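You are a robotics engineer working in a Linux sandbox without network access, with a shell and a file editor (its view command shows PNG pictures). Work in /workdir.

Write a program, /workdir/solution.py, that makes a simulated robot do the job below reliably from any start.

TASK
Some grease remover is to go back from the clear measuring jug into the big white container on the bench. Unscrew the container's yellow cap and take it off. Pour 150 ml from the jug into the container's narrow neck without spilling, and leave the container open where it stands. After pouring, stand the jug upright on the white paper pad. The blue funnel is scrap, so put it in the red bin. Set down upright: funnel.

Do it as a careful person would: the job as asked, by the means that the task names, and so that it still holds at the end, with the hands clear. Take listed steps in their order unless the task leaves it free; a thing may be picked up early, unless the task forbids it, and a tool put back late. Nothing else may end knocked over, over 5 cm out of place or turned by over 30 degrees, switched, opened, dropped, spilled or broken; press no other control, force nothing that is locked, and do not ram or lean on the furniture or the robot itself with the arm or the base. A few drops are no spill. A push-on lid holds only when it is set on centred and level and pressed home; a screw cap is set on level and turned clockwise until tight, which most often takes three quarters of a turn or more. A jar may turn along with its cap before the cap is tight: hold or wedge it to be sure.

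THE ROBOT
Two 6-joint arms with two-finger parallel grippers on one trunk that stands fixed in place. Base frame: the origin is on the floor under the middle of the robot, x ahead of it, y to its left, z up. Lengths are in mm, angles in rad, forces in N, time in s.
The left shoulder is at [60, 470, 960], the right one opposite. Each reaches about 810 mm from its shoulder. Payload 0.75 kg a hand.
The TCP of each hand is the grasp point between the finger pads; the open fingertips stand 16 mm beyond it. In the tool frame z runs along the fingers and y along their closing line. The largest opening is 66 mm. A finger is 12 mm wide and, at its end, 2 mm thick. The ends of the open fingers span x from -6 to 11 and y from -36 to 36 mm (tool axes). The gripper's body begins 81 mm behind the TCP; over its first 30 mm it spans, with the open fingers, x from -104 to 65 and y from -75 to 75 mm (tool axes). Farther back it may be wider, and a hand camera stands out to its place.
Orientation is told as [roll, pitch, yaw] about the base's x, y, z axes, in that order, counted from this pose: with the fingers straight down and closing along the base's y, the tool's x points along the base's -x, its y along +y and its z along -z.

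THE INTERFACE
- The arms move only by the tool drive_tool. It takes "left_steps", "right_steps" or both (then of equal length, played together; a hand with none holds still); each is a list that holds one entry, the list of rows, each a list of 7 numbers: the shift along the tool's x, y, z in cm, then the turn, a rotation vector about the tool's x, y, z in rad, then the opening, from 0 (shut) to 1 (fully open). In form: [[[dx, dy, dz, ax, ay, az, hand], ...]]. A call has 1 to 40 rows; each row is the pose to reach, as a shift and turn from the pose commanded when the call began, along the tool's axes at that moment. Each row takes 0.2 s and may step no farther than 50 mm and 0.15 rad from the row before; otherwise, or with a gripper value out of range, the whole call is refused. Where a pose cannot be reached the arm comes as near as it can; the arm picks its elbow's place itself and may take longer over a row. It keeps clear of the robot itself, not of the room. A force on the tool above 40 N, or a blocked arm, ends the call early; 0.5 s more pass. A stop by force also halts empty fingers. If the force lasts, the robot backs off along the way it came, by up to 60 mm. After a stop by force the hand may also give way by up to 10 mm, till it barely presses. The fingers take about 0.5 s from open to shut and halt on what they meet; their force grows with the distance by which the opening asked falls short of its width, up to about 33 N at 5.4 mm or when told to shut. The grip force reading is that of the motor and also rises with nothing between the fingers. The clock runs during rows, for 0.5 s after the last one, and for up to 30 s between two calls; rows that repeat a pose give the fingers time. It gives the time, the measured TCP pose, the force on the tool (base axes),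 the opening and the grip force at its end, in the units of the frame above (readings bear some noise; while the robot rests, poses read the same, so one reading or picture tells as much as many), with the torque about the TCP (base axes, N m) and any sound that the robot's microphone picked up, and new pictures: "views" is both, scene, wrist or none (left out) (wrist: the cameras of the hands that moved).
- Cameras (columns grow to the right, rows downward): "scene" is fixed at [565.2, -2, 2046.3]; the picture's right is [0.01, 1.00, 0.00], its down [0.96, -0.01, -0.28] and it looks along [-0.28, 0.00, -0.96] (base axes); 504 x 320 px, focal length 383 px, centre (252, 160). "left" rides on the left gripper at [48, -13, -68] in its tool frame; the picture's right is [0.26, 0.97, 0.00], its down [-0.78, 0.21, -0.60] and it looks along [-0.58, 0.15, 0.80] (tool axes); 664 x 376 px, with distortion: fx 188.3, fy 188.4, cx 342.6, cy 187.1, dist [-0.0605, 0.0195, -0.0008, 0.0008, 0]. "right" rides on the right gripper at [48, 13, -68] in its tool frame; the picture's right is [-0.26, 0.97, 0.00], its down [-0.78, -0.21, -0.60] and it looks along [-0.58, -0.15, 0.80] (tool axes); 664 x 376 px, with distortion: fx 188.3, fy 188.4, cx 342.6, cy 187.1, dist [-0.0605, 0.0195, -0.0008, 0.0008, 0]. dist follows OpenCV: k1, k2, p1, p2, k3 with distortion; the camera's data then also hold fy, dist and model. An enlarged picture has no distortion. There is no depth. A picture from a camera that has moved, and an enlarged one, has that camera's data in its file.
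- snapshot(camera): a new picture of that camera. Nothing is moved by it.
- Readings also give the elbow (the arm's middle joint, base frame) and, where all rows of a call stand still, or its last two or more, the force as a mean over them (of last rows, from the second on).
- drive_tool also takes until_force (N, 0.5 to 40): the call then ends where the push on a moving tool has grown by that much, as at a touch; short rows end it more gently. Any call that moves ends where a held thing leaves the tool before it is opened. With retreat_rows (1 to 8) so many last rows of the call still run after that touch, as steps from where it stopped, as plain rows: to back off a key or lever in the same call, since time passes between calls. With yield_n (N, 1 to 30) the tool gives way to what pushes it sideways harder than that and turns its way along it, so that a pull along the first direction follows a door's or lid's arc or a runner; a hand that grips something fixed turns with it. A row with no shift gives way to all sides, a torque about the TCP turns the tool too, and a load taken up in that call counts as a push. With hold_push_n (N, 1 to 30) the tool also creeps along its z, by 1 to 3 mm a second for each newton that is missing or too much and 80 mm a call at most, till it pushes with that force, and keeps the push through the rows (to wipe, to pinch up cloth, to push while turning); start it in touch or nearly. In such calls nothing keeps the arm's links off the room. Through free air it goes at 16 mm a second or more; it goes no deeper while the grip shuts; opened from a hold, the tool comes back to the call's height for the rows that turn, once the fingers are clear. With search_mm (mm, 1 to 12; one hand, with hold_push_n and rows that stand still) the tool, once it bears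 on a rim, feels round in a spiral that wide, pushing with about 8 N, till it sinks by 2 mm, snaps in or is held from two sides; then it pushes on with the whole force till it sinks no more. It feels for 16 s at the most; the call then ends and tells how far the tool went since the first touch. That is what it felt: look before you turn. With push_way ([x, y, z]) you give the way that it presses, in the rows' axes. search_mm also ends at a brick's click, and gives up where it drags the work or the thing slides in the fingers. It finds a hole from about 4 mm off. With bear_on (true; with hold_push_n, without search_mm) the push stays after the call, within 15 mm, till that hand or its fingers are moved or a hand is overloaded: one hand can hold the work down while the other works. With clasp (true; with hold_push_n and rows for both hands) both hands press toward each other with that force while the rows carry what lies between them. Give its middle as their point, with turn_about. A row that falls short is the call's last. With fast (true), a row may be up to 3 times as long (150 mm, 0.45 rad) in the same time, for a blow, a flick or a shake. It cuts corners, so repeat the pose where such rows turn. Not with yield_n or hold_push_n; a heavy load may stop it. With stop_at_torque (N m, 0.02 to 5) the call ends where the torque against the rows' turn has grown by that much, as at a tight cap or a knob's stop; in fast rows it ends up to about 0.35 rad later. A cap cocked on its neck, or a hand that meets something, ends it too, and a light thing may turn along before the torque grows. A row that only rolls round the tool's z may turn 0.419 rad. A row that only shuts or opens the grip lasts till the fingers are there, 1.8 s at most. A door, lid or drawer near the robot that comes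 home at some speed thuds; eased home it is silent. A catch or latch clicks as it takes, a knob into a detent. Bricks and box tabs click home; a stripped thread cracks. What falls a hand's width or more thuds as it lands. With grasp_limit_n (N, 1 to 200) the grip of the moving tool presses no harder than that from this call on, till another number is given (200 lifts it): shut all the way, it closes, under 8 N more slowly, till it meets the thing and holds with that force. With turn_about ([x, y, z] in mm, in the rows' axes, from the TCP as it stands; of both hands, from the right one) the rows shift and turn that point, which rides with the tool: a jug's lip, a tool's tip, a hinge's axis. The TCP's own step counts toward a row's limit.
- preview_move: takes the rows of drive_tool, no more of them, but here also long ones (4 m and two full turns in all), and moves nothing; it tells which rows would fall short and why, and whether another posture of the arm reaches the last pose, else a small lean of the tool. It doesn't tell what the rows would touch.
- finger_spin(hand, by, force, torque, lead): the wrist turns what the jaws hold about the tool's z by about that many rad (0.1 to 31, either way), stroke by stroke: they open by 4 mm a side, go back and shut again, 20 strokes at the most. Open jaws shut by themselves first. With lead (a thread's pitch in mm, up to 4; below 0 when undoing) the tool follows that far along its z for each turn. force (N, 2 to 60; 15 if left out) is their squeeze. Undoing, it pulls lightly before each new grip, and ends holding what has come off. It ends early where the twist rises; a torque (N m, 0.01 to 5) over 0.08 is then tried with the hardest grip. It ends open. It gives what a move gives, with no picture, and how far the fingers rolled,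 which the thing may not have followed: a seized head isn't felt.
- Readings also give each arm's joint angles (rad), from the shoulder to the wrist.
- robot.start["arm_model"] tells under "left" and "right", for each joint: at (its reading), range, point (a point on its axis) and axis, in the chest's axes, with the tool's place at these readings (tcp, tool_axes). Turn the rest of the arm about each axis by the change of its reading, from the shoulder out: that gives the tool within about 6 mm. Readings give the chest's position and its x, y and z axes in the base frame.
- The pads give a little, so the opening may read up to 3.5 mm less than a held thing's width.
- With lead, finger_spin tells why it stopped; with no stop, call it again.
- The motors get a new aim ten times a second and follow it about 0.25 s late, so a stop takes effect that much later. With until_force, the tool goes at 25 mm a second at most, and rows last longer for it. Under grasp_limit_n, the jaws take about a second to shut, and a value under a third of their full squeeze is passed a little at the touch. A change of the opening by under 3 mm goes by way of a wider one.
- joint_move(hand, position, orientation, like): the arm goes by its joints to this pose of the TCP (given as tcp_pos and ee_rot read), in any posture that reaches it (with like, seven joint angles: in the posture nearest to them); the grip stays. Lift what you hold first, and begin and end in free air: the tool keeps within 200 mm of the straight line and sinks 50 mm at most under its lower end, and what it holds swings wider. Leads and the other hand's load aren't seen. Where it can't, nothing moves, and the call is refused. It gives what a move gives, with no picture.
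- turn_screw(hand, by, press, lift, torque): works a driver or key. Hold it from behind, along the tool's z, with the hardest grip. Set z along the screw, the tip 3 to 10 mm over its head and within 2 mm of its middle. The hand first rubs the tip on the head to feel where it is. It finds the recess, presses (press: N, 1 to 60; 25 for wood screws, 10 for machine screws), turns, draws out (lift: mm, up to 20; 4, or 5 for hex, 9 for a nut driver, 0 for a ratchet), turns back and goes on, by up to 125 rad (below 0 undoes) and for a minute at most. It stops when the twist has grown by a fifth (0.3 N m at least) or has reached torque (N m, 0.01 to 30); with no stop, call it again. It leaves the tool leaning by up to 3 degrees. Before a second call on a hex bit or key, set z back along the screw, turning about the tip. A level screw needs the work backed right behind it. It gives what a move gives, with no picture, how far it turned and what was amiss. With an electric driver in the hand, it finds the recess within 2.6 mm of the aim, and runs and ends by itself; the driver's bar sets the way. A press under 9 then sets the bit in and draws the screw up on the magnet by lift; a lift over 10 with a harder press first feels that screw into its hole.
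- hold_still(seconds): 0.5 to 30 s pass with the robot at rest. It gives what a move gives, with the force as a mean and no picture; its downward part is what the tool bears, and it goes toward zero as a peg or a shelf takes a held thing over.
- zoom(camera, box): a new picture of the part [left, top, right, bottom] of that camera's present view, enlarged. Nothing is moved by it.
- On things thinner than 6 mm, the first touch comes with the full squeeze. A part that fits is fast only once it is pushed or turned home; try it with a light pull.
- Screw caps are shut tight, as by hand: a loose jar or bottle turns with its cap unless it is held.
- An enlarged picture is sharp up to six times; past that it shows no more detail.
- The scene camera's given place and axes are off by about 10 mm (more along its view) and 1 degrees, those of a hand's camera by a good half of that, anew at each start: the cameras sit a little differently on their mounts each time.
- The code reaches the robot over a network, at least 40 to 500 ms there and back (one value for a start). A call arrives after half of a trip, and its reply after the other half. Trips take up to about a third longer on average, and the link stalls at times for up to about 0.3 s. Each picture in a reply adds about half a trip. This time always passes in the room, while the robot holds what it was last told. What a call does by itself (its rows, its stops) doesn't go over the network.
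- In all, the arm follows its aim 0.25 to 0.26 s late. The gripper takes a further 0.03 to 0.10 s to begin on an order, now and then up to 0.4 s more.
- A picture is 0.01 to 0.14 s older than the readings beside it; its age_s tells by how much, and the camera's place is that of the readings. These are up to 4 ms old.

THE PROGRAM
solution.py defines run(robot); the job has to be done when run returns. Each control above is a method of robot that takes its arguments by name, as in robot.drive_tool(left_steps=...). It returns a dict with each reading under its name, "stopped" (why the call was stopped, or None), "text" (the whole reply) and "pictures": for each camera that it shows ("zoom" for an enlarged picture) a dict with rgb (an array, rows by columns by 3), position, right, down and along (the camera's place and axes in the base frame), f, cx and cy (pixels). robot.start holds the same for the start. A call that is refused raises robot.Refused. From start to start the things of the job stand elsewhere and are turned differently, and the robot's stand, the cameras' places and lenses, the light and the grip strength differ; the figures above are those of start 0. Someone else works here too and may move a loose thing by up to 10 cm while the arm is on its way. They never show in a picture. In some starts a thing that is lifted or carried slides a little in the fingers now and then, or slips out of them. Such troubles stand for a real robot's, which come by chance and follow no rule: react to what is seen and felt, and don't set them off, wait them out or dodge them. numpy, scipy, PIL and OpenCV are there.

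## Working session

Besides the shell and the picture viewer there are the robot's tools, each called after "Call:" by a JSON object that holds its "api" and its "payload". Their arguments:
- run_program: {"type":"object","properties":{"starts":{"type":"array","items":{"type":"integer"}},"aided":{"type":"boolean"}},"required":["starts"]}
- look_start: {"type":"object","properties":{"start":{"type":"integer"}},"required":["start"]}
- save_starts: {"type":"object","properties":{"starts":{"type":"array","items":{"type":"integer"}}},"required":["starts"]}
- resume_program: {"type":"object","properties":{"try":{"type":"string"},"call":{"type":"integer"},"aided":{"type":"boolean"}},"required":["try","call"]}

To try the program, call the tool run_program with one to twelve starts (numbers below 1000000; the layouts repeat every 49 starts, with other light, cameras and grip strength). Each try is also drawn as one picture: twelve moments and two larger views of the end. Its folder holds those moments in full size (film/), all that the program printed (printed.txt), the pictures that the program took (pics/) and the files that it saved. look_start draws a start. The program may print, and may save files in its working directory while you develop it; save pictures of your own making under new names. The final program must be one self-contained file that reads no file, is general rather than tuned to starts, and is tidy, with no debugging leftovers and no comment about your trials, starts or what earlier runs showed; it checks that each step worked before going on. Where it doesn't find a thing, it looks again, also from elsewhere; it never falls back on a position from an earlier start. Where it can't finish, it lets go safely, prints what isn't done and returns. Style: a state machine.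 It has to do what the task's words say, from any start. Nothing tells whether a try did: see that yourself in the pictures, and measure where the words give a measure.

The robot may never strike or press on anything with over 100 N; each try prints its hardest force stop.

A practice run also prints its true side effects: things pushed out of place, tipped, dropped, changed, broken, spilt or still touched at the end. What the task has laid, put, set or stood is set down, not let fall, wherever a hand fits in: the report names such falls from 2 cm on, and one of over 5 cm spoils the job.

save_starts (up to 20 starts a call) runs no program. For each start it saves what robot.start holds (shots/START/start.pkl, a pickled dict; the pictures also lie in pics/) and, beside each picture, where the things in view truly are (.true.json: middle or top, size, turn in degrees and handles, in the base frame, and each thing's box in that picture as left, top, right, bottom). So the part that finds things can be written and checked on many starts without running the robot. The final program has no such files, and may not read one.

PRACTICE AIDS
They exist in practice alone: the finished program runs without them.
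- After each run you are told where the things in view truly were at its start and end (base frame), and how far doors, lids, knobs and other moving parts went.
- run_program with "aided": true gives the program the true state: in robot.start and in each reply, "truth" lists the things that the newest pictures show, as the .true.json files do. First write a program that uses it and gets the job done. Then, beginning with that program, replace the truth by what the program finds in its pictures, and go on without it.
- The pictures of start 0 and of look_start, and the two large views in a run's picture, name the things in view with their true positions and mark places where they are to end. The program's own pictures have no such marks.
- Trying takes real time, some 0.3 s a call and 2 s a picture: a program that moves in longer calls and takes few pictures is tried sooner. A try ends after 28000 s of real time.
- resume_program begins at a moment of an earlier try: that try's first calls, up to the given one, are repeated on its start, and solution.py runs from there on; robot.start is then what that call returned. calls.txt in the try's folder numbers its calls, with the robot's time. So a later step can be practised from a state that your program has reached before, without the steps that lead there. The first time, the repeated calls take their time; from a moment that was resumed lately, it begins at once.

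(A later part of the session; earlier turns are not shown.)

```bash
cd /workdir; cat src/a_base.py src/b_jug.py src/c_vision.py
```

```text
"""Pours 150 ml from the measuring jug back into the container, then puts the jug and the funnel away.

The overhead camera finds the things and the hand cameras refine each grasp, both by fitting outlines of known
shapes. One hand holds the container while the other unscrews the cap. The right hand pours while the left
hand's camera watches the neck, the lip and the liquid from the side. Lengths are in mm, angles in rad.
"""
import copy
import itertools
import math
from typing import NamedTuple

import cv2
import numpy as np
from scipy.optimize import brentq
from scipy.spatial.transform import Rotation

AMOUNT = 150.0
BENCH = 800.0
CAP_SEAT, MOUTH_HEIGHT, PAD_TOP, BIN_FLOOR = 264.0, 266.0, 9.0, 4.0
UP = np.array([0.0, 0.0, 1.0])
OTHER = {"left": "right", "right": "left"}
RANDOM = np.random.default_rng(0)


class Setback(Exception):
    """A step did not work; the state machine looks again and tries anew."""


# ---------------------------------------------------------------- geometry

def unit(v):
    return np.asarray(v, float) / np.linalg.norm(v)


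def rotz(a):
    c, s = math.cos(a), math.sin(a)
    return np.array([[c, -s, 0], [s, c, 0], [0, 0, 1.0]])


def roty(a):
    c, s = math.cos(a), math.sin(a)
    return np.array([[c, 0, s], [0, 1.0, 0], [-s, 0, c]])


def turn(vector):
    return cv2.Rodrigues(np.asarray(vector, float))[0]


def rotvec(R):
    return Rotation.from_matrix(R).as_rotvec()


def heading(a):
    return np.array([math.cos(a), math.sin(a), 0.0])


def wrap(a):
    return (a + math.pi) % (2 * math.pi) - math.pi


def pose(p, R=np.eye(3)):
    T = np.eye(4)
    T[:3, :3], T[:3, 3] = R, p
    return T


def inverse(T):
    return pose(-T[:3, 3] @ T[:3, :3], T[:3, :3].T)


def carry(T, points):
    return np.asarray(points, float) @ T[:3, :3].T + T[:3, 3]


def yaw_of(T):
    return math.atan2(T[1, 0], T[0, 0])


def tilt_of(T):
    return math.acos(min(1.0, T[2, 2]))


def apart(A, B):
    return float(np.linalg.norm(A[:3, 3] - B[:3, 3]))


def twist(A, B):
    return float(np.linalg.norm(rotvec(A[:3, :3].T @ B[:3, :3])))


def shifted(T, by):
    return pose(T[:3, 3] + by, T[:3, :3])


def backed(T, distance):
    return shifted(T, -distance * T[:3, 2])


def swung(T, centre, vector):
    """T turned about a point by a rotation vector, both in the base frame."""
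    R = turn(vector)
    return pose(centre + R @ (T[:3, 3] - centre), R @ T[:3, :3])


def moved(T, x, pivot):
    """T shifted by x[:3] and turned by x[3:6] about its own point pivot."""
    return shifted(swung(T, carry(T, pivot), x[3:6]), x[:3])


def blend(A, B, t):
    return pose(A[:3, 3] + t * (B[:3, 3] - A[:3, 3]), A[:3, :3] @ turn(t * rotvec(A[:3, :3].T @ B[:3, :3])))


def line(*corners):
    """Poses close together on straight lines through the corners."""
    poses = [corners[0]]
    for A, B in zip(corners, corners[1:]):
        n = max(1, math.ceil(apart(A, B) / 25), math.ceil(twist(A, B) / 0.15))
        poses += [blend(A, B, (i + 1) / n) for i in range(n)]
    return poses


def ring(r, z, n=48):
    a = np.arange(n) * 2 * math.pi / n
    return np.stack([r * np.cos(a), r * np.sin(a), np.full(n, float(z))], 1)


def box(xs, ys, zs):
    return np.array([[x, y, z] for z in zs for x in xs for y in ys], float)


# ---------------------------------------------------------------- kinematics

R_DOWN = np.diag([-1.0, 1.0, -1.0])
SHOULDER = {"left": np.array([60.0, 470.0, 960.0]), "right": np.array([60.0, -470.0, 960.0])}
MIRROR = {"left": np.array([-1.0, 1, 1, -1, 1, -1]), "right": np.ones(6)}
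UPPER, FORE, HAND, CRANK = 305.9, 300.0, 199.7, 0.196
Q_LO = np.array([-3.054, -1.815, 0.035, -3.054, -1.832, -3.054])
Q_HI = np.array([3.054, 1.221, 3.106, 3.054, 2.199, 3.054])
PARK = np.array([-0.7, -0.45, 1.7, 0.0, 1.7, 0.0])
LENS = {"left": np.array([48.0, -13.0, -68.0]), "right": np.array([48.0, 13.0, -68.0])}


def tool(p, azimuth, dip):
    """Fingers that point along azimuth and dip below the level, close level and have the camera underneath."""
    return pose(p, rotz(azimuth) @ roty(dip - math.pi / 2) @ R_DOWN)


def gaze(side, eye, target, aside=0.0):
    """The tool's pose that has its camera at eye and the target in the picture, clear of the fingers."""
    d = unit(target - eye)
    R = tool(eye, math.atan2(d[1], d[0]) + aside, 0.2 - math.asin(d[2]))[:3, :3]
    return pose(eye - R @ LENS[side], R)


def hinges(angles, i, j):
    R = np.tile(np.eye(3), (len(angles), 1, 1))
    R[:, i, i] = R[:, j, j] = np.cos(angles)
    R[:, j, i], R[:, i, j] = np.sin(angles), -np.sin(angles)
    return R


def chain(side, Q):
    """Elbows, wrists and tool poses for rows of joint angles."""
    q = (np.atleast_2d(Q) * MIRROR[side]).T
    base = hinges(q[0], 0, 1)
    elbow = SHOULDER[side] + (base @ hinges(q[1] + CRANK, 2, 0))[:, :, 2] * UPPER
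    fore = base @ hinges(q[1] + q[2], 2, 0)
    wrist = elbow + fore[:, :, 2] * FORE
    T = np.tile(np.eye(4), (len(wrist), 1, 1))
    T[:, :3, :3] = fore @ hinges(q[3], 0, 1) @ hinges(q[4], 2, 0) @ hinges(q[5], 0, 1)
    T[:, :3, 3] = wrist + T[:, :3, 2] * HAND
    return elbow, wrist, T


def outreach(Q):
    """How far the wrist stays from the upright axis of the shoulder, near which the arm loses its way."""
    return (UPPER * np.sin(Q[:, 1] + CRANK) + FORE * np.sin(Q[:, 1] + Q[:, 2])).min()


def fk(side, q):
    return chain(side, q)[2][0]


def ik(side, T):
    w = T[:3, 3] - T[:3, 2] * HAND - SHOULDER[side]
    c = (w @ w - UPPER ** 2 - FORE ** 2) / (2 * UPPER * FORE)
    if abs(c) > 0.99:
        return []
    bend = math.acos(c)
    q0 = math.atan2(w[1], w[0])
    q1 = math.atan2(math.hypot(w[0], w[1]), w[2]) - math.atan2(FORE * math.sin(bend), UPPER + FORE * c) - CRANK
    W = (rotz(q0) @ roty(q1 + bend + CRANK)).T @ T[:3, :3]
    both = (np.array([q0, q1, bend + CRANK, math.atan2(s * W[1, 2], s * W[0, 2]), s * math.acos(max(-1, min(1, W[2, 2]))),
                      math.atan2(s * W[2, 1], -s * W[2, 0])]) * MIRROR[side] for s in (1, -1))
    return [q for q in both if np.all(q > Q_LO + 0.04) and np.all(q < Q_HI - 0.04)]


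def trace(side, poses, near):
    """Joint angles along the poses, each in the posture nearest to the one before; None if out of reach."""
    Q = []
    for T in poses:
        options = ik(side, T)
        if not options:
            return None
        near = min(options, key=lambda q: np.abs(q - near).sum())
        Q.append(near)
    return np.array(Q)


def traces(side, poses):
    """The joint paths along the poses, one for each posture of the wrist."""
    return [Q for Q in (trace(side, poses, q) for q in ik(side, poses[0])) if Q is not None]


def resampled(side, Q, stride, swing):
    """The joint path in even steps, none of which takes the tool farther than stride or a joint than swing."""
    fine = np.vstack([np.linspace(a, b, int(np.abs(b - a).max() / 0.04) + 2)[:-1] for a, b in zip(Q, Q[1:])] + [Q[-1]])
    T = chain(side, fine)[2]
    spin = np.linalg.norm(np.diff(T[:, :3, :3], axis=0), axis=(1, 2)) / math.sqrt(2)
    size = np.max([np.linalg.norm(np.diff(T[:, :3, 3], axis=0), axis=1) / stride, spin / swing,
                   (np.abs(np.diff(fine, axis=0)) / np.maximum(swing, [0, 0, 0, 0.11, 0, 0.11])).max(1)], axis=0)
    s = np.append(0, np.cumsum(size + 1e-9))
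    even = np.linspace(0, s[-1], math.ceil(s[-1]) + 1)
    return np.stack([np.interp(even, s, joint) for joint in fine.T], 1)


# ---------------------------------------------------------------- the jug and its liquid

JUG_LIP = np.array([-70.0, 0.0, 144.0])
JUG_MIDDLE = np.array([0.0, 0.0, 70.0])
JUG_FLOOR, RISE_PER_ML = 4.6, 0.13
MARK_HEIGHTS = (37.7, 52.8, 67.3, 81.4, 95.1, 108.4, 121.3)


def jug_wall(z):
    return 50.1 + 0.067 * z


def jug_rim(n=96):
    a = np.linspace(-math.pi, math.pi, n, endpoint=False)
    spout = np.exp(-(a / math.radians(17.5)) ** 2)
    r = 58.6 + 11.4 * spout
    return np.stack([-r * np.cos(a), r * np.sin(a), 144.5 - 0.5 * spout], 1)


def jug_marks():
    """For each mark of the scale four points along it, then a short stroke across its end."""
    points = []
    for k, z in enumerate(MARK_HEIGHTS):
        first, last = -110.5, -100.5 if k % 2 else -93.0
        a = np.radians([*np.linspace(first + 1, last - 1, 4), first, first])
        h = z + np.array([0, 0, 0, 0, -0.3, 0.3])
        points.append(np.stack([jug_wall(h) * np.cos(a), jug_wall(h) * np.sin(a), h], 1))
    return np.vstack(points)


JUG = np.vstack([jug_rim(), ring(jug_wall(1.5), 1.5), ring(jug_wall(110), 110), jug_marks()])
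SLICES = np.linspace(JUG_FLOOR, 144, 141)[:-1] + (144 - JUG_FLOOR) / 280


def volume(level, slope):
    """Millilitres below a surface that cuts the jug's axis at level and rises by slope toward the spout."""
    r = 48.3 + 0.0635 * SLICES
    d = np.clip((SLICES - level) / (max(slope, 0.02) * r), -1, 1)
    return (r * r * (np.arccos(d) - d * np.sqrt(1 - d * d))).sum() * (144 - JUG_FLOOR) / 140e3


def brim_volume(tilt):
    return volume(JUG_LIP[2] + (JUG_LIP[0] + 1) * math.tan(tilt), math.tan(tilt))


def brim_tilt(ml):
    return brentq(lambda tilt: brim_volume(tilt) - np.clip(ml, 20, 900), 0.2, 1.45)


def liquid(ml, up, n=64):
    """The corners of the liquid in the jug's frame: a ring on the floor, then the ring of the surface."""
    g = np.array([up[0], up[1], 0.0]) / up[2]
    level = brentq(lambda z: volume(z, np.linalg.norm(g)) - max(ml, 5), -600, 300, xtol=1e-6)
    e = ring(1, 0, n)
    room = level - JUG_FLOOR - 48.3 * (e @ g)
    low = e * 48.3 + UP * JUG_FLOOR
    top = low + np.clip(room / (1 + 0.058 * (e @ g)), 0, 139)[:, None] * (e * 0.058 + UP)
    dry = np.minimum(room, 0)[:, None] * g / max(g @ g, 1e-9)
    return np.vstack([low + dry, top + dry])


def pour_pose(lip, azimuth, tilt):
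    """The jug's pose with its lip at that place, pouring toward azimuth."""
    R = rotz(azimuth + math.pi) @ roty(-tilt)
    return pose(np.array(lip, float) - R @ JUG_LIP, R)


# ---------------------------------------------------------------- pictures and outline fitting

def camera_pose(picture):
    u, _, vt = np.linalg.svd(np.array([picture["right"], picture["down"], picture["along"]], float).T)
    return pose(picture["position"], u @ vt)


def grey_gains(rgb):
    """Gains that take the camera's colour cast out of what is nearly grey."""
    px = rgb.reshape(-1, 3).astype(np.float32)
    px = px[(px.min(1) > 60) & (px.max(1) < 240) & (np.ptp(px, axis=1) < 0.25 * px.max(1))]
    return np.median(px[:, 1:2] / px, axis=0) if len(px) else np.ones(3, np.float32)


def sample(image, uv):
    uv = np.asarray(uv, np.float32) - 0.5
    return cv2.remap(image, uv[..., 0], uv[..., 1], cv2.INTER_LINEAR, borderMode=cv2.BORDER_REPLICATE)


class View:
    """A picture taken from the camera pose T, with its feature maps."""

    def __init__(self, picture, T, gains):
        self.p, self.R = T[:3, 3], T[:3, :3]
        self.f = np.array([picture["f"], picture.get("fy", picture["f"])], float)
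        self.c = np.array([picture["cx"], picture["cy"]], float)
        self.dist = np.array(picture.get("dist", np.zeros(5)), float)
        self.size = np.array(picture["rgb"].shape[1::-1])
        self.image = cv2.GaussianBlur(picture["rgb"].astype(np.float32), (0, 0), 0.6) * gains
        self.maps = {}

    def project(self, points):
        X = (np.asarray(points, float) - self.p) @ self.R
        x = X[..., :2] / np.maximum(X[..., 2:], 5)
        if self.dist.any():
            r2 = np.minimum((x ** 2).sum(-1, keepdims=True), 6)
            x = x * (1 + self.dist[0] * r2 + self.dist[1] * r2 ** 2)
        return x * self.f + self.c

    def inside(self, uv):
        return np.all((uv > 2) & (uv < self.size - 2), axis=-1)

    def map(self, kind):
        if kind not in self.maps:
            r, g, b = cv2.split(self.image)
            total = (r + g + b) / 3 + 25
            recipes = {
                "yellow": lambda: np.clip((np.minimum(r, g) - b) / total / 0.45, 0, 1),
                "brown": lambda: np.clip((r / 2 + g / 2 - b) / total / 0.2, -0.2, 1),
                "liquid": lambda: 0.35 * self.map("brown") - 0.9 * np.log(b + 25),
                "blue": lambda: np.clip((b - r) / total / 0.5, 0, 1),
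                "red": lambda: np.clip((r - np.maximum(g, b)) / total / 0.5, 0, 1),
                "tick": lambda: np.clip((r - g) / total / 0.25, -0.3, 1),
                "tick end": lambda: self.map("tick"),
                "glint": lambda: np.clip(total - cv2.medianBlur(total, 5), 0, 20) / 12,
                "white": lambda: np.log(np.minimum(np.minimum(r, g), b) + 25) * 2,
                "dark": lambda: -np.log(total) * 2,
                "edge": lambda: self.image,
                "faint": lambda: self.image,
            }
            self.maps[kind] = recipes[kind]().astype(np.float32)
        return self.maps[kind]


def hull(uv, first=0):
    """The convex outline of picture points, as pairs of their numbers."""
    i = cv2.convexHull(uv.astype(np.float32), returnPoints=False)[:, 0] + first
    return np.stack([i, np.roll(i, -1)], 1)


def strand(n, first=0, closed=False):
    i = np.arange(n) + first
    return np.stack([i, np.roll(i, -1)], 1)[:n if closed else n - 1]


def within(c, outline, margin=-0.7):
    d = np.roll(outline, -1, axis=0) - outline
    n = np.stack([d[:, 1], -d[:, 0]], 1) / (np.linalg.norm(d, axis=1)[:, None] + 1e-9)
    return (c @ n.T - (outline * n).sum(1)).max(1) < margin


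def probes(uv, segments, spacing=3.0):
    """Points spread evenly over the segments: the segment of each, its share of the way along, and its normal."""
    d = uv[segments[:, 1]] - uv[segments[:, 0]]
    size = np.linalg.norm(d, axis=1) + 1e-9
    end = np.cumsum(size)
    count = int(np.clip(end[-1] / spacing, min(len(segments), 12), 160))
    s = (np.arange(count) + 0.5) * end[-1] / count
    k = np.searchsorted(end, s)
    return segments[k], (1 - (end[k] - s) / size[k])[:, None], np.stack([d[k, 1], -d[k, 0]], 1) / size[k, None]


def feel(view, kind, c, n, reach):
    """Looks along the normals n from the points c for a feature; gives its offset and how clear it is."""
    blur = max(1.0, reach / 5)
    o = np.arange(-reach - 3 * blur, reach + 3 * blur + 0.01, 0.5)
    along = np.stack([-n[:, 1], n[:, 0]], 1)
    across = o[None, :, None] * n[:, None]
    profile = sum(sample(view.map(kind), (c + k * along)[:, None] + across) for k in (-2, -1, 0, 1, 2)) / 5
    k = np.arange(-int(6 * blur), int(6 * blur) + 1) * 0.5 / blur
    if kind in ("tick", "glint"):
        kernel = (1 - (k / 1.4) ** 2) * np.exp(-(k / 1.4) ** 2 / 2)
        kernel = kernel - kernel.mean()
        kernel = kernel / kernel[kernel > 0].sum() * 2 * blur ** 0.5
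    else:
        kernel = -k * np.exp(-k ** 2 / 2)
        kernel = kernel / kernel[kernel > 0].sum()
    response = cv2.filter2D(profile, -1, kernel[None].astype(np.float32), borderType=cv2.BORDER_REPLICATE)
    if kind == "tick end":
        response = 2 * np.abs(response)
    if kind in ("edge", "faint"):
        response = np.linalg.norm(response, axis=2) / (profile.mean((1, 2))[:, None] + 25) * (2.5 if kind == "edge" else 5)
    before, here, after, o = response[:, :-2], response[:, 1:-1], response[:, 2:], o[1:-1]
    strength = np.minimum(here, 0.6 + 0.1 * here) * ((here >= before) & (here >= after) & (np.abs(o) <= reach))
    peak = np.arange(len(c)), (strength * np.exp(-(o / reach) ** 2 / 2)).argmax(1)
    bend = np.maximum(2 * here - before - after, 1e-6)[peak]
    return o[peak[1]] + 0.25 * np.clip((after - before)[peak] / bend, -1, 1), np.clip(strength[peak] / 0.15 - 0.5, 0, 1)


def fit(view, model, x0, spread, reaches, start=None, covers=()):
    """Varies x till the curves of the model lie on the picture's features; x0 and spread are the prior.

    The model is (points(x), curves(uv, reach), weights); covers are outlines of what stands in front.
    Gives the weighted share of the curves that was found, and x.
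    """
    points, curves, weights = model
    x0, spread = np.array(x0, float), np.array(spread, float)
    x = np.array(x0 if start is None else start, float)
    free = np.flatnonzero(spread > 0)
    for reach in reaches:
        uv = view.project(points(x))
        parts = []
        for name, kind, segments, *fronts in curves(uv, reach):
            if len(segments):
                seg, t, n = probes(uv, segments)
                c = uv[seg[:, 0]] * (1 - t) + uv[seg[:, 1]] * t
                shown = np.all([view.inside(c)] + [~within(c, o) for o in fronts] + [~within(c, o, 3) for o in covers], axis=0)
                if shown.any():
                    seg, t, n, c = seg[shown], t[shown], n[shown], c[shown]
                    offset, clear = feel(view, kind, c, n, reach)
                    share = np.full(len(c), 1 / max(len(c), 0.4 * len(shown)))
                    parts.append((seg, t, n, (c * n).sum(1) + offset, clear, share, np.full(len(c), name)))
        if not parts:
            return 0.0, x
        seg, t, n, goal, clear, share, names = (np.concatenate(a) for a in zip(*parts))

        def at(p):
            q = view.project(points(p))
            return ((q[seg[:, 0]] * (1 - t) + q[seg[:, 1]] * t) * n).sum(1)

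        now = at(x)
        J = np.stack([(at(x + 1e-3 * np.diag(spread)[i]) - now) / 1e-3 for i in free], 1)
        step = np.zeros(len(free))
        for _ in range(6):
            miss = goal - now - J @ step
            w = clear / (1 + (miss / max(0.6, reach / 4)) ** 2) * min(1.0, 100 / len(miss)) / max(0.5, reach / 5) ** 2
            step = np.linalg.solve(J.T @ (J * w[:, None]) + np.eye(len(free)), J.T @ (w * (goal - now)) - (x - x0)[free] / spread[free])
        x[free] += step * spread[free]
    found = share * clear * (np.abs(goal - at(x)) < 1.3)
    return sum(w * found[names == name].sum() for name, w in weights.items()) / sum(weights.values()), x


def best_fit(view, model, x0, spread, tries, reaches=(24, 16, 10, 6, 4, 3, 2), covers=()):
    """The best of several fits that begin at scattered values, and of some more that begin round the best of those."""
    def merit(found):
        return found[0] - 0.008 * np.sum(((found[1] - x0) / np.maximum(spread, 1e-6)) ** 2)

    scatter = RANDOM.normal(size=(tries, len(x0))) * spread * np.linspace(0, 1, tries)[:, None] ** 0.5
    first = max((fit(view, model, x0, spread, reaches, x0 + s, covers) for s in scatter), key=merit)
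    more = [fit(view, model, x0, spread, reaches[-6:], first[1] + 0.4 * s, covers) for s in scatter[::-1][:tries // 2]]
    return max([first] + more, key=merit)
```

```bash
cd /workdir; cat src/d_things.py src/e_room.py
```

```text
# ---------------------------------------------------------------- the shapes of the things

def rounded(half_x, half_y, r, z, front=np.inf):
    """A rectangle with round corners, cut off at x = front."""
    a = (np.arange(4)[:, None] + np.linspace(0, 1, 6)) * math.pi / 2
    signs = np.array([[1, 1], [-1, 1], [-1, -1], [1, -1]])[:, None]
    xy = (np.stack([np.cos(a), np.sin(a)], -1) * r + signs * [half_x - r, half_y - r]).reshape(-1, 2)
    return np.column_stack([np.minimum(xy[:, 0], front), xy[:, 1], np.full(24, float(z))])


def ball(centre, r):
    return np.vstack([ring(math.cos(a), math.sin(a), 12) for a in (-0.9, -0.45, 0, 0.45, 0.9)] + [UP, -UP]) * r + centre


def octagon(y, across):
    """A part of an arm's base on the robot's stand."""
    return carry(pose([60, y, 839], rotz(math.pi / 8)), ring(across / 2 / math.cos(math.pi / 8), 0, 8))


class Shape:
    """Convex parts and lines in a thing's own frame, whose origin lies at its foot, on its axis.

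    Each part is (name, feature, points, form, weight). The forms are "solid" (an outline that other solid
    parts may hide), "clear" (an outline that nothing hides), "loop" and "line".
    """

    def __init__(self, *parts):
        self.parts = parts
        self.points = np.vstack([part[2] for part in parts])
        self.first = np.cumsum([0] + [len(part[2]) for part in parts])
        self.weights = {part[0]: part[4] for part in parts}
        self.afloat = np.concatenate([np.full(len(part[2]), part[0] == "level") for part in parts])[:, None] * UP * RISE_PER_ML

    def curves(self, uv, reach):
        lines = [hull(uv[k:k + len(points)], k) if form in ("solid", "clear") else strand(len(points), k, form == "loop")
                 for (_, _, points, form, _), k in zip(self.parts, self.first)]
        solids = [s for s, part in zip(lines, self.parts) if part[3] == "solid"]
        return [(name, kind, s, *(uv[o[:, 0]] for o in solids if o is not s and form == "solid"))
                for s, (name, kind, _, form, _) in zip(lines, self.parts)]


CAP = np.vstack([ring(23.6, 0), ring(23.6, 20), ring(22.2, 22)])
CANISTER = (
    ("belly", "edge", np.vstack([rounded(92, 64, 34, 20), rounded(92, 64, 34, 127)]), "solid", 0.5),
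    ("chest", "edge", np.vstack([rounded(92, 64, 34, 127, 25.5), rounded(92, 64, 34, 216, 25.5),
                                 rounded(81, 53, 30, 230, 25.5), rounded(58, 30, 20, 244, 25.5)]), "solid", 0.5),
    ("step", "faint", np.array([[25.5, -62, 221], [26.5, -40, 242], [33.5, -20, 245],
                                [33.5, 20, 245], [26.5, 40, 242], [25.5, 62, 221]]), "line", 0.5),
    ("bar", "faint", np.vstack([ball([77, 0, 140], 12), ball([77, 0, 222], 12)]), "clear", 0.3),
    ("bow", "faint", np.vstack([ball([45, 0, 232], 11.5), ball([71, 0, 230], 11.5)]), "clear", 0.5))
HANDLE = (("bow", "faint", box((58, 90), (-10.3, 10.3), (140,)), "clear", 0.7),
          ("bar", "faint", box((89.5, 98.5), (-10.3, 10.3), (37, 133)), "clear", 0.7))
BIN_FOOT, BIN_TOP = box((-69.5, 69.5), (-113, 111), (0,)), box((-72.5, 72.5), (-113, 113), (122.5,))
BIN = np.vstack([BIN_FOOT, BIN_TOP])
SHAPES = {
    "container": Shape(("cap", "yellow", CAP + UP * CAP_SEAT, "clear", 1), *CANISTER),
    "open container": Shape(("mouth", "dark", ring(20.8, MOUTH_HEIGHT), "clear", 1), *CANISTER),
    "container's end": Shape(("cap", "yellow", CAP + UP * CAP_SEAT, "clear", 1), *CANISTER[:2], (*CANISTER[3][:4], 1)),
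    "container's top": Shape(("mouth", "faint", ring(21, MOUTH_HEIGHT), "loop", 1),
                             ("neck", "white", np.vstack([ring(21, MOUTH_HEIGHT), ring(21.5, 252)]), "solid", 1),
                             ("shoulder", "white", np.vstack([rounded(92, 63, 34, 127, 25.5), rounded(92, 63, 34, 217, 25.5),
                                                              rounded(82, 53, 30, 226, 25.5), ring(21.5, 247)]), "solid", 1)),
    "cap": Shape(("cap", "yellow", CAP, "clear", 1)),
    "jug": Shape(("level", "edge", ring(50.3, JUG_FLOOR), "loop", 1), ("rim", "glint", jug_rim(), "loop", 1.5),
                 ("wall", "faint", np.vstack([ring(50, 1), ring(58.6, 144)]), "clear", 0.5), *HANDLE),
    "pad": Shape(("sheet", "white", box((-74, 74), (-52.5, 52.5), (PAD_TOP,)), "clear", 1)),
    "funnel": Shape(("cone", "blue", np.vstack([ring(57.5, 0), ring(57.5, 4.2), ring(8.3, 67, 12)]), "solid", 1),
                    ("tab", "blue", np.vstack([ring(11.4, 1, 16) + [66.5, 0, 0], box((50,), (-11.4, 11.4), (1,))]), "solid", 0.5),
                    ("spout", "edge", np.vstack([ring(8.3, 67, 12), ring(4.5, 123, 12)]), "clear", 0.3)),
    "bin": Shape(("tray", "red", np.vstack([BIN_FOOT, box((-71.3, 71.3), (-114, 112), (74,))]), "solid", 1),
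                 ("back", "red", BIN[BIN[:, 1] > 0], "solid", 0.7), ("near side", "red", BIN[BIN[:, 0] < 0], "solid", 0.5),
                 ("far side", "red", BIN[BIN[:, 0] > 0], "solid", 0.5), ("rim", "faint", BIN_TOP[[0, 1, 3, 2]], "line", 0.6)),
}
STAND = Shape(("plate", "dark", box((-240, 178), (-602, 602), (775, 830)), "clear", 1),
              ("mast", "white", ring(43.5, 838) + [-205, 0, 0], "clear", 0.3),
              ("left foot", "white", octagon(470, 201)[[0, 7, 6, 5, 4]], "line", 0.3),
              ("left post", "dark", octagon(470, 121)[[0, 7, 6, 5]], "line", 0.3),
              ("right foot", "white", octagon(-470, 201)[[3, 2, 1, 0, 7]], "line", 0.3),
              ("right post", "dark", octagon(-470, 121)[[2, 1, 0, 7]], "line", 0.3))
NECK = np.vstack([ring(21, 0), ring(21.3, -8)])
FINGER = np.array([[2.5, 30.9, 11.2], [2.5, 32.9, 11.2], [11.4, 30.9, 11.4], [11.2, 32.9, 11.3],
                   [-8.6, 33.8, -20], [-7, 44.2, -20], [18.2, 33, -20], [18, 46.6, -21]])


def fingers(width):
    """The ends of both fingers in the tool's frame."""
    one = FINGER - [0, 33 - width / 2, 0]
    return np.array([one, one * [1, -1, 1]])


def finger_model(T):
    def curves(uv, reach):
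        outlines = {k: hull(uv[k:k + 8], k) for k in (0, 8)}
        return [(k, "dark", outline[(outline < k + 4).any(1)]) for k, outline in outlines.items()]
    return lambda x: carry(T @ moved(np.eye(4), x, LENS["left"]), np.vstack(fingers(66))), curves, {0: 1, 8: 1}


def shape_model(name, T, pivot):
    shape = SHAPES[name]
    return lambda x: carry(moved(T, x, pivot), shape.points + shape.afloat * x[6]), shape.curves, shape.weights


def neck_model(T):
    def curves(uv, reach):
        side = hull(uv)
        return [("mouth", "edge", strand(48, 0, True)), ("sides", "edge", side[(side < 48).sum(1) == 1])]
    return lambda x: carry(moved(T, x, np.zeros(3)), NECK), curves, {"mouth": 1, "sides": 0.5}


def jug_model(J, eye, up=None):
    """The jug seen from the side; x[6] is what it holds.

    Without up it stands on the level and is seen from higher up, where the liquid's far edge and the handle show well.
    """
    handle = Shape(*HANDLE)
    low = len(JUG)
    marks = 192 + 6 * np.arange(7)[:, None]
    near = ring(1, 0, 64) @ unit(carry(inverse(J), eye) * [1, 1, 0]) > 0.17
    weights = {"liquid": 1, "level": 1, "rim": 1, "marks": 1, "ends": 0.3, "wall": 1, "far": 0.3}
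    if up is None:
        weights.update(handle.weights, liquid=2.5, level=0.3, far=0)

    def points(x):
        K = moved(J, x, JUG_MIDDLE)
        return carry(K, np.vstack([JUG, liquid(x[6], UP if up is None else up @ K[:3, :3]), handle.points]))

    def curves(uv, reach):
        surface = strand(64, low + 64, True)
        body, wall = hull(uv[low:low + 128], low), hull(uv[96:192], 96)
        found = [(10, "rim", "glint", strand(96, 0, True)), (10, "marks", "tick", (marks[:, None] + strand(4)).reshape(-1, 2)),
                 (6, "ends", "tick end", marks + [4, 5]), (4, "wall", "edge", wall[(wall < 144).any(1)])]
        if up is None:
            found += [(99, "liquid", "liquid", body), (4, "level", "glint", surface[near])]
            found += [(6, name, kind, s + low + 128) for name, kind, s in handle.curves(uv[low + 128:], reach)]
        else:
            found += [(99, "liquid", "liquid", body[(body < low + 64).any(1)]), (4, "far", "edge", surface[~near]),
                      (99, "level", "liquid", surface[near & np.roll(near, -1)])]
        return [curve for widest, *curve in found if reach <= widest]
    return points, curves, weights


class Look(NamedTuple):
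    """How a thing shows from above: a patch of one colour at some height, and where on the bench to seek it."""
    colour: str
    height: float
    inner: float
    outer: float
    frame: float
    area: tuple
    yaws: np.ndarray
    good: float


ALL_ROUND = np.radians(np.arange(0, 360, 12))
LOOKS = {
    "container": Look("yellow", 282, 20, 28, 130, (160, 560, -220, 280), ALL_ROUND, 0.45),
    "open container": Look("dark", MOUTH_HEIGHT, 15, 26, 130, (160, 560, -220, 280), ALL_ROUND, 0.45),
    "cap": Look("yellow", 20, 20, 28, 70, (160, 700, -560, 560), np.zeros(1), 0.5),
    "jug": Look("brown", 30, 48, 62, 135, (170, 760, -620, 60), ALL_ROUND, 0.46),
    "pad": Look("white", PAD_TOP, 45, 88, 120, (250, 760, -620, 0), ALL_ROUND[:15], 0.66),
    "funnel": Look("blue", 15, 50, 70, 100, (170, 690, -200, 540), ALL_ROUND, 0.42),
    "bin": Look("red", 60, 80, 140, 170, (300, 740, -200, 240), np.radians([-12, 0, 12]), 0.36),
}


def disc(radius, size):
    return (np.hypot(*np.mgrid[-size:size + 1, -size:size + 1]) <= radius).astype(np.float32)


def spots(view, name, count):
    """The likeliest places of a thing: patches of its colour and size that stand out from what is round them."""
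    look = LOOKS[name]
    x, y = np.meshgrid(np.arange(40.0, 880, 4), np.arange(-760.0, 700, 4), indexing="ij")
    grid = np.stack([x, y, np.full(x.shape, BENCH + look.height)], -1)
    uv = view.project(grid)
    flat = sample(view.map(look.colour), uv)
    size = int(look.outer / 4) + 3
    middle, rest = disc(look.inner / 4, size), disc(size, size) - disc(look.outer / 4, size)
    sector = np.floor(np.arctan2(*np.mgrid[-size:size + 1, -size:size + 1]) * 4 / math.pi) % 8

    def by_sectors(image, band):
        return np.sort([cv2.filter2D(image, -1, band * (sector == k) / band[sector == k].sum()) for k in range(8)], axis=0)

    around = by_sectors(flat, rest)[-2] if look.colour in ("white", "dark") else cv2.filter2D(flat, -1, rest / rest.sum())
    score = cv2.filter2D(flat, -1, middle / middle.sum()) - around
    if name == "container":
        score += cv2.filter2D(sample(view.map("white"), uv), -1, rest / rest.sum())
    if name == "jug":  # a liquid that mirrors the light is pale, but still has a sharp round edge and is plain around
        edges = np.minimum(np.hypot(*np.gradient(sample(view.map("liquid"), uv))), 0.12)
        score += 12 * (by_sectors(edges, disc(14, size) - disc(11, size))[1] - by_sectors(edges, rest)[3])
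    x0, x1, y0, y1 = look.area
    score[~((x > x0) & (x < x1) & (y > y0) & (y < y1) & view.inside(uv))] = -np.inf
    found = []
    while len(found) < count and np.isfinite(score.max()):
        found.append(grid.reshape(-1, 3)[score.argmax()])
        score[np.linalg.norm(grid - found[-1], axis=-1) < 70] = -np.inf
    return [pose(p - UP * look.height) for p in found]


def locate(view, name, guess, yaws, covers, ml):
    """Fits a thing near the guessed pose, at the same height and tilt; a jug holds about ml. Gives the score and the pose."""
    shape, look = SHAPES[name], LOOKS[name]
    base, anchor = guess[:3, 3], carry(guess, UP * look.height)
    ray = unit(anchor - view.p)

    def points(x):
        return (shape.points + shape.afloat * x[4]) @ (rotz(x[3]) @ guess[:3, :3]).T + base + [x[0], x[1], 0] + ray * x[2]

    def attempt(near, yaw, reaches):
        x0, spread = [*near[:2], 0, yaw, ml], [15, 15, 8, 0.15, 30 * shape.afloat.any()]
        return fit(view, (points, shape.curves, shape.weights), x0, spread, reaches, covers=covers)

    scatter = RANDOM.normal(0, look.inner / 3, (30 + 50 * shape.afloat.any(), 2))
    first = max((attempt(x, yaws[k % len(yaws)], (16, 10, 5, 3)) for k, x in enumerate(scatter)), key=lambda a: a[0])[1]
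    score, x = max((attempt(first, yaw, (10, 6, 4, 3, 2)) for yaw in (*yaws, first[3])), key=lambda a: a[0])
    sight = anchor + [x[0], x[1], 0] + ray * x[2] - view.p
    return score, pose(base + view.p + sight * (anchor[2] - view.p[2]) / sight[2] - anchor, rotz(x[3]) @ guess[:3, :3])


# ---------------------------------------------------------------- obstacles and routes

# Blocks stand on the bench: name, middle x and y, half sizes, corner radius and height, in the thing's frame.
BLOCKS = {
    "container": [("body", 0, 0, 92, 64, 34, 135), ("body", -45, 0, 47, 64, 34, 220), ("body", 0, 0, 26, 64, 3, 222),
                  ("body", -22, 0, 54, 46, 25, 243), ("bar", 57, 0, 32, 12, 10, 243), ("neck", 0, 0, 24, 24, 24, 286)],
    "jug": [("jug", 0, 0, 59, 59, 59, 145), ("jug", -55, 0, 15, 15, 15, 145), ("handle", 78, 0, 22, 11, 3, 142)],
    "bin": [("bin", -71, 0, 3, 114, 0, 125), ("bin", 71, 0, 3, 114, 0, 125), ("bin", 0, 110, 73, 5, 0, 125),
            ("bin", 0, -114, 73, 5, 0, 76), ("gauge", 250, 10, 150, 60, 20, 230), ("conveyor", 270, 482, 300, 108, 0, 115)],
    "funnel": [("funnel", 0, 0, 58, 58, 58, 14), ("funnel", 0, 0, 42, 42, 42, 35), ("funnel", 0, 0, 26, 26, 26, 55),
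               ("funnel", 66, 0, 12, 12, 12, 6), ("spout", 0, 0, 9, 9, 9, 125)],
    "pad": [("pad", 0, 0, 74, 53, 0, 9)],
    "cap": [("cap", 0, 0, 24, 24, 24, 26)],
}
FIXED = [("bench", 700, 0, 510, 1500, 0, 0), ("stand", -100, 0, 290, 800, 0, 35)] + [
    ("stand", 60, y, r, r, r, top) for y in (-470, 470) for r, top in ((100, 60), (68, 225))]


def balls(points, radius):
    return np.column_stack([points, np.full(len(points), float(radius))])


def hand_balls(opening):
    fingers = [balls(box(xs, (-33 * opening - r, 33 * opening + r), (z,)), r) for xs, z, r in (
        ((0, 8), 14, 2), ((-7, 10), 0, 4), ((-12, 0, 15), -20, 8), ((-16, 2, 20), -42, 12), ((-10, 12), -66, 12))]
    return np.vstack(fingers + [balls(box((-23, 18), (-64, -32, 0, 32, 64), (-90,)), 14),
                                balls(box((53,), (-14, 14), (-76, -90)), 14),
                                balls(box((-60, -90), (-10, 10), (-122,)), 25),
                                balls(box((0,), (0,), (-130, -165, -200)), 40)])


LOAD_BALLS = {
    "jug": balls(np.vstack([ring(jug_wall(z) - 8, z, 14) for z in (8, 40, 72, 104, 136)] + [[[-62, 0, 138]]]), 8),
    "funnel": balls(np.vstack([ring(53.5, 4, 28), ring(32, 32, 10), [[73, 0, 4], [66, 7, 4], [66, -7, 4]]]), 4),
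    "cap": balls(ring(13, 11, 6), 11),
}


class Load(NamedTuple):
    """A thing in a hand: its name, the tool's pose in the thing's frame, and how far it may tilt on the way."""
    name: str
    grip: np.ndarray
    tilt: float = math.pi


def short_of(value, wanted, scale):
    return float((np.maximum(wanted - np.asarray(value), 0) ** 2).sum()) / scale ** 2


def grows(gaps, rate, enough):
    """Do the gaps along a path grow at that rate from both of its ends, till they are wide enough?"""
    way = np.arange(len(gaps))[:, None] * rate - 3
    return np.all(gaps >= np.minimum(np.minimum(gaps[0] + way, gaps[-1] + way[::-1]), enough))


class Room:
    """Where the things stand, how the arms are posed and what they hold."""

    def __init__(self):
        self.things = {}
        self.joints = {side: PARK for side in OTHER}
        self.loads = {side: None for side in OTHER}
        self.ml = 310.0  # what the jug is thought to hold
        self.headroom = 135.0
        self.whim = 0.0  # the random part of a plan's cost, by which a new attempt differs from one that failed

    def poses(self):
        """The poses of the things, those in the hands included."""
        held = {load.name: fk(side, self.joints[side]) @ inverse(load.grip) for side, load in self.loads.items() if load}
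        return {**self.things, **held}

    def supposing(self, side=None, q=None, **things):
        """A copy with an arm posed otherwise, or with things put elsewhere or (None) taken away."""
        room = copy.copy(self)
        room.things = {name: T for name, T in {**self.things, **things}.items() if T is not None}
        room.joints, room.loads = {**self.joints, **({side: q} if side else {})}, dict(self.loads)
        return room

    def blocks(self, skip):
        far = max([570] + [T[0, 3] + 80 for T in self.things.values()])
        rows = [(*block, 0.0) for block in FIXED + [("equipment", far + 400, 0, 400, 1500, 0, 105)]]
        for thing, T in self.things.items():
            rows += [(name, *carry(T, [x, y, 0])[:2], *size, yaw_of(T)) for name, x, y, *size in BLOCKS[thing]]
        return np.array([row[1:] for row in rows if row[0] not in skip]).T

    def distances(self, centres, skip=()):
        """From each point to each block."""
        x, y, half_x, half_y, r, top, yaw = self.blocks(skip).astype(np.float32)
        centres = centres.astype(np.float32)
        dx, dy = centres[..., :1] - x, centres[..., 1:2] - y
        a = np.abs(dx * np.cos(yaw) + dy * np.sin(yaw)) - (half_x - r)
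        b = np.abs(dy * np.cos(yaw) - dx * np.sin(yaw)) - (half_y - r)
        flat = np.hypot(np.maximum(a, 0), np.maximum(b, 0)) + np.minimum(np.maximum(a, b), 0) - r
        high = centres[..., 2:] - (np.float32(BENCH) + top)
        return np.hypot(np.maximum(flat, 0), np.maximum(high, 0)) + np.minimum(np.maximum(flat, high), 0)

    def body(self, side, Q, opening, load):
        """The arm as balls (middles for each pose, radii): the hand, the forearm, the upper arm and the load."""
        elbow, wrist, T = chain(side, Q)

        def in_hand(b):
            return b[:, :3] @ T[:, :3, :3].transpose(0, 2, 1) + T[:, None, :3, 3], b[:, 3]

        def link(a, b, shares):
            return a[:, None] + np.array(shares)[:, None] * (b - a)[:, None], np.full(len(shares), 36.0)

        held = LOAD_BALLS[load.name] if load else np.zeros((0, 4))
        held = np.column_stack([carry(inverse(load.grip), held[:, :3]), held[:, 3]]) if load else held
        return (in_hand(hand_balls(opening)), link(wrist, elbow, (0.15, 0.3, 0.45, 0.6, 0.8, 1.0)),
                link(elbow, SHOULDER[side], (0.2, 0.4, 0.6)), in_hand(held))

    def gaps(self, side, Q, opening=1.0, load=None, skip=(), load_skip=()):
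        """For each pose the clearances to each block, to the other arm and to the arm's own links."""
        def joined(*parts):
            return np.concatenate([p[0] for p in parts], 1), np.concatenate([p[1] for p in parts])

        def between(a, b):
            d = np.linalg.norm(a[0][:, :, None].astype(np.float32) - b[0][:, None].astype(np.float32), axis=-1)
            return (d - a[1][:, None] - b[1]).min((1, 2))[:, None]

        hand, fore, upper, held = self.body(side, Q, opening, load)
        arm = joined(hand, fore)
        other = joined(*self.body(OTHER[side], self.joints[OTHER[side]], 1.0, self.loads[OTHER[side]]))
        front = joined((hand[0][:, :-3], hand[1][:-3]), held)
        columns = [(self.distances(arm[0], skip) - arm[1][:, None]).min(1),
                   between(joined(arm, held), other) - 15, between(front, joined(fore, upper)) + 10]
        if load:
            columns.append((self.distances(held[0], load_skip) - held[1][:, None]).min(1))
        return np.hstack(columns)

    def cost(self, side, Q, opening=1.0, load=None, skip=(), load_skip=(), precise=True):
        """How awkward a joint path is: near things or joint limits, with the elbow or the wrist too straight."""
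        if Q is None:
            return math.inf
        bend = Q[:, 2].min() - CRANK - (0.2 if load and load.name == "jug" else 0)
        jump = np.abs(np.diff(Q, axis=0)).max(initial=0)
        if bend < 0.65 or jump > 1.0 or outreach(Q) < 45:
            return math.inf
        gap = self.gaps(side, Q, opening, load, skip, load_skip).min(0)
        if gap.min() < 0:
            return math.inf
        return (short_of(gap, 25, 14) + short_of(gap, 8, 3) + short_of(bend, 1.1, 0.12) + short_of(-jump, -0.3, 0.3)
                + short_of(np.minimum(Q - Q_LO, Q_HI - Q).min(), 0.3, 0.12) + short_of(outreach(Q), 100, 30)
                + short_of(np.abs(Q[:, 4]).min(), 0.4, 0.2) * precise + 0.15 * np.abs(Q[:, [3, 5]]).mean()
                + RANDOM.uniform(0, self.whim))

    def route(self, side, goal, opening=1.0):
        """A joint path to the goal that keeps well off everything, high over the bench and a load upright enough."""
        start, load = self.joints[side], self.loads[side]
        A, B = fk(side, start), fk(side, goal)
        least_bend = min(start[2], goal[2], CRANK + 1.3) - 0.02
        least_outreach = min(outreach(np.array([start, goal])), 90) - 5
        found = []
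        for attempt in range(900):
            corners = [start]
            for t in ([], [RANDOM.uniform()], [RANDOM.uniform(0, 0.3), RANDOM.uniform(0.7, 1)])[attempt and 1 + attempt % 2]:
                via = backed(shifted(blend(A, B, t), RANDOM.normal(0, 45, 3) + UP * RANDOM.uniform(0, 220)), RANDOM.uniform(0, 80))
                near = start + t * (goal - start)
                Q = trace(side, [via], near)
                if Q is None or (not load and attempt % 3 == 0):
                    Q = [np.clip(near + RANDOM.normal(0, 0.25, 6) + [0, -0.35, 0.1, 0, 0, 0], Q_LO + 0.1, Q_HI - 0.1)]
                corners.append(Q[0])
            Q = resampled(side, np.array(corners + [goal]), 25, 0.15)
            if Q[:, 2].min() < least_bend or outreach(Q) < least_outreach or (found and len(Q) >= len(found[-1])):
                continue
            T = chain(side, Q)[2]
            if load and np.min((T @ inverse(load.grip))[:, 2, 2]) < math.cos(load.tilt):
                continue
            hand, _, _, held = self.body(side, Q, opening, load)
            height = np.hstack([centres[..., 2] - radii for centres, radii in (hand, held)]).min(1, keepdims=True) - BENCH
            if (grows(height, 10 if attempt < 600 else 2, self.headroom)
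                    and grows(self.gaps(side, Q, opening, load), 3, 35 if attempt < 600 else 15)):
                found.append(Q)
            if found and (attempt == 0 or attempt > 120):
                break
        if not found:
            raise Setback(f"no free way for the {side} arm")
        return found[-1]
```

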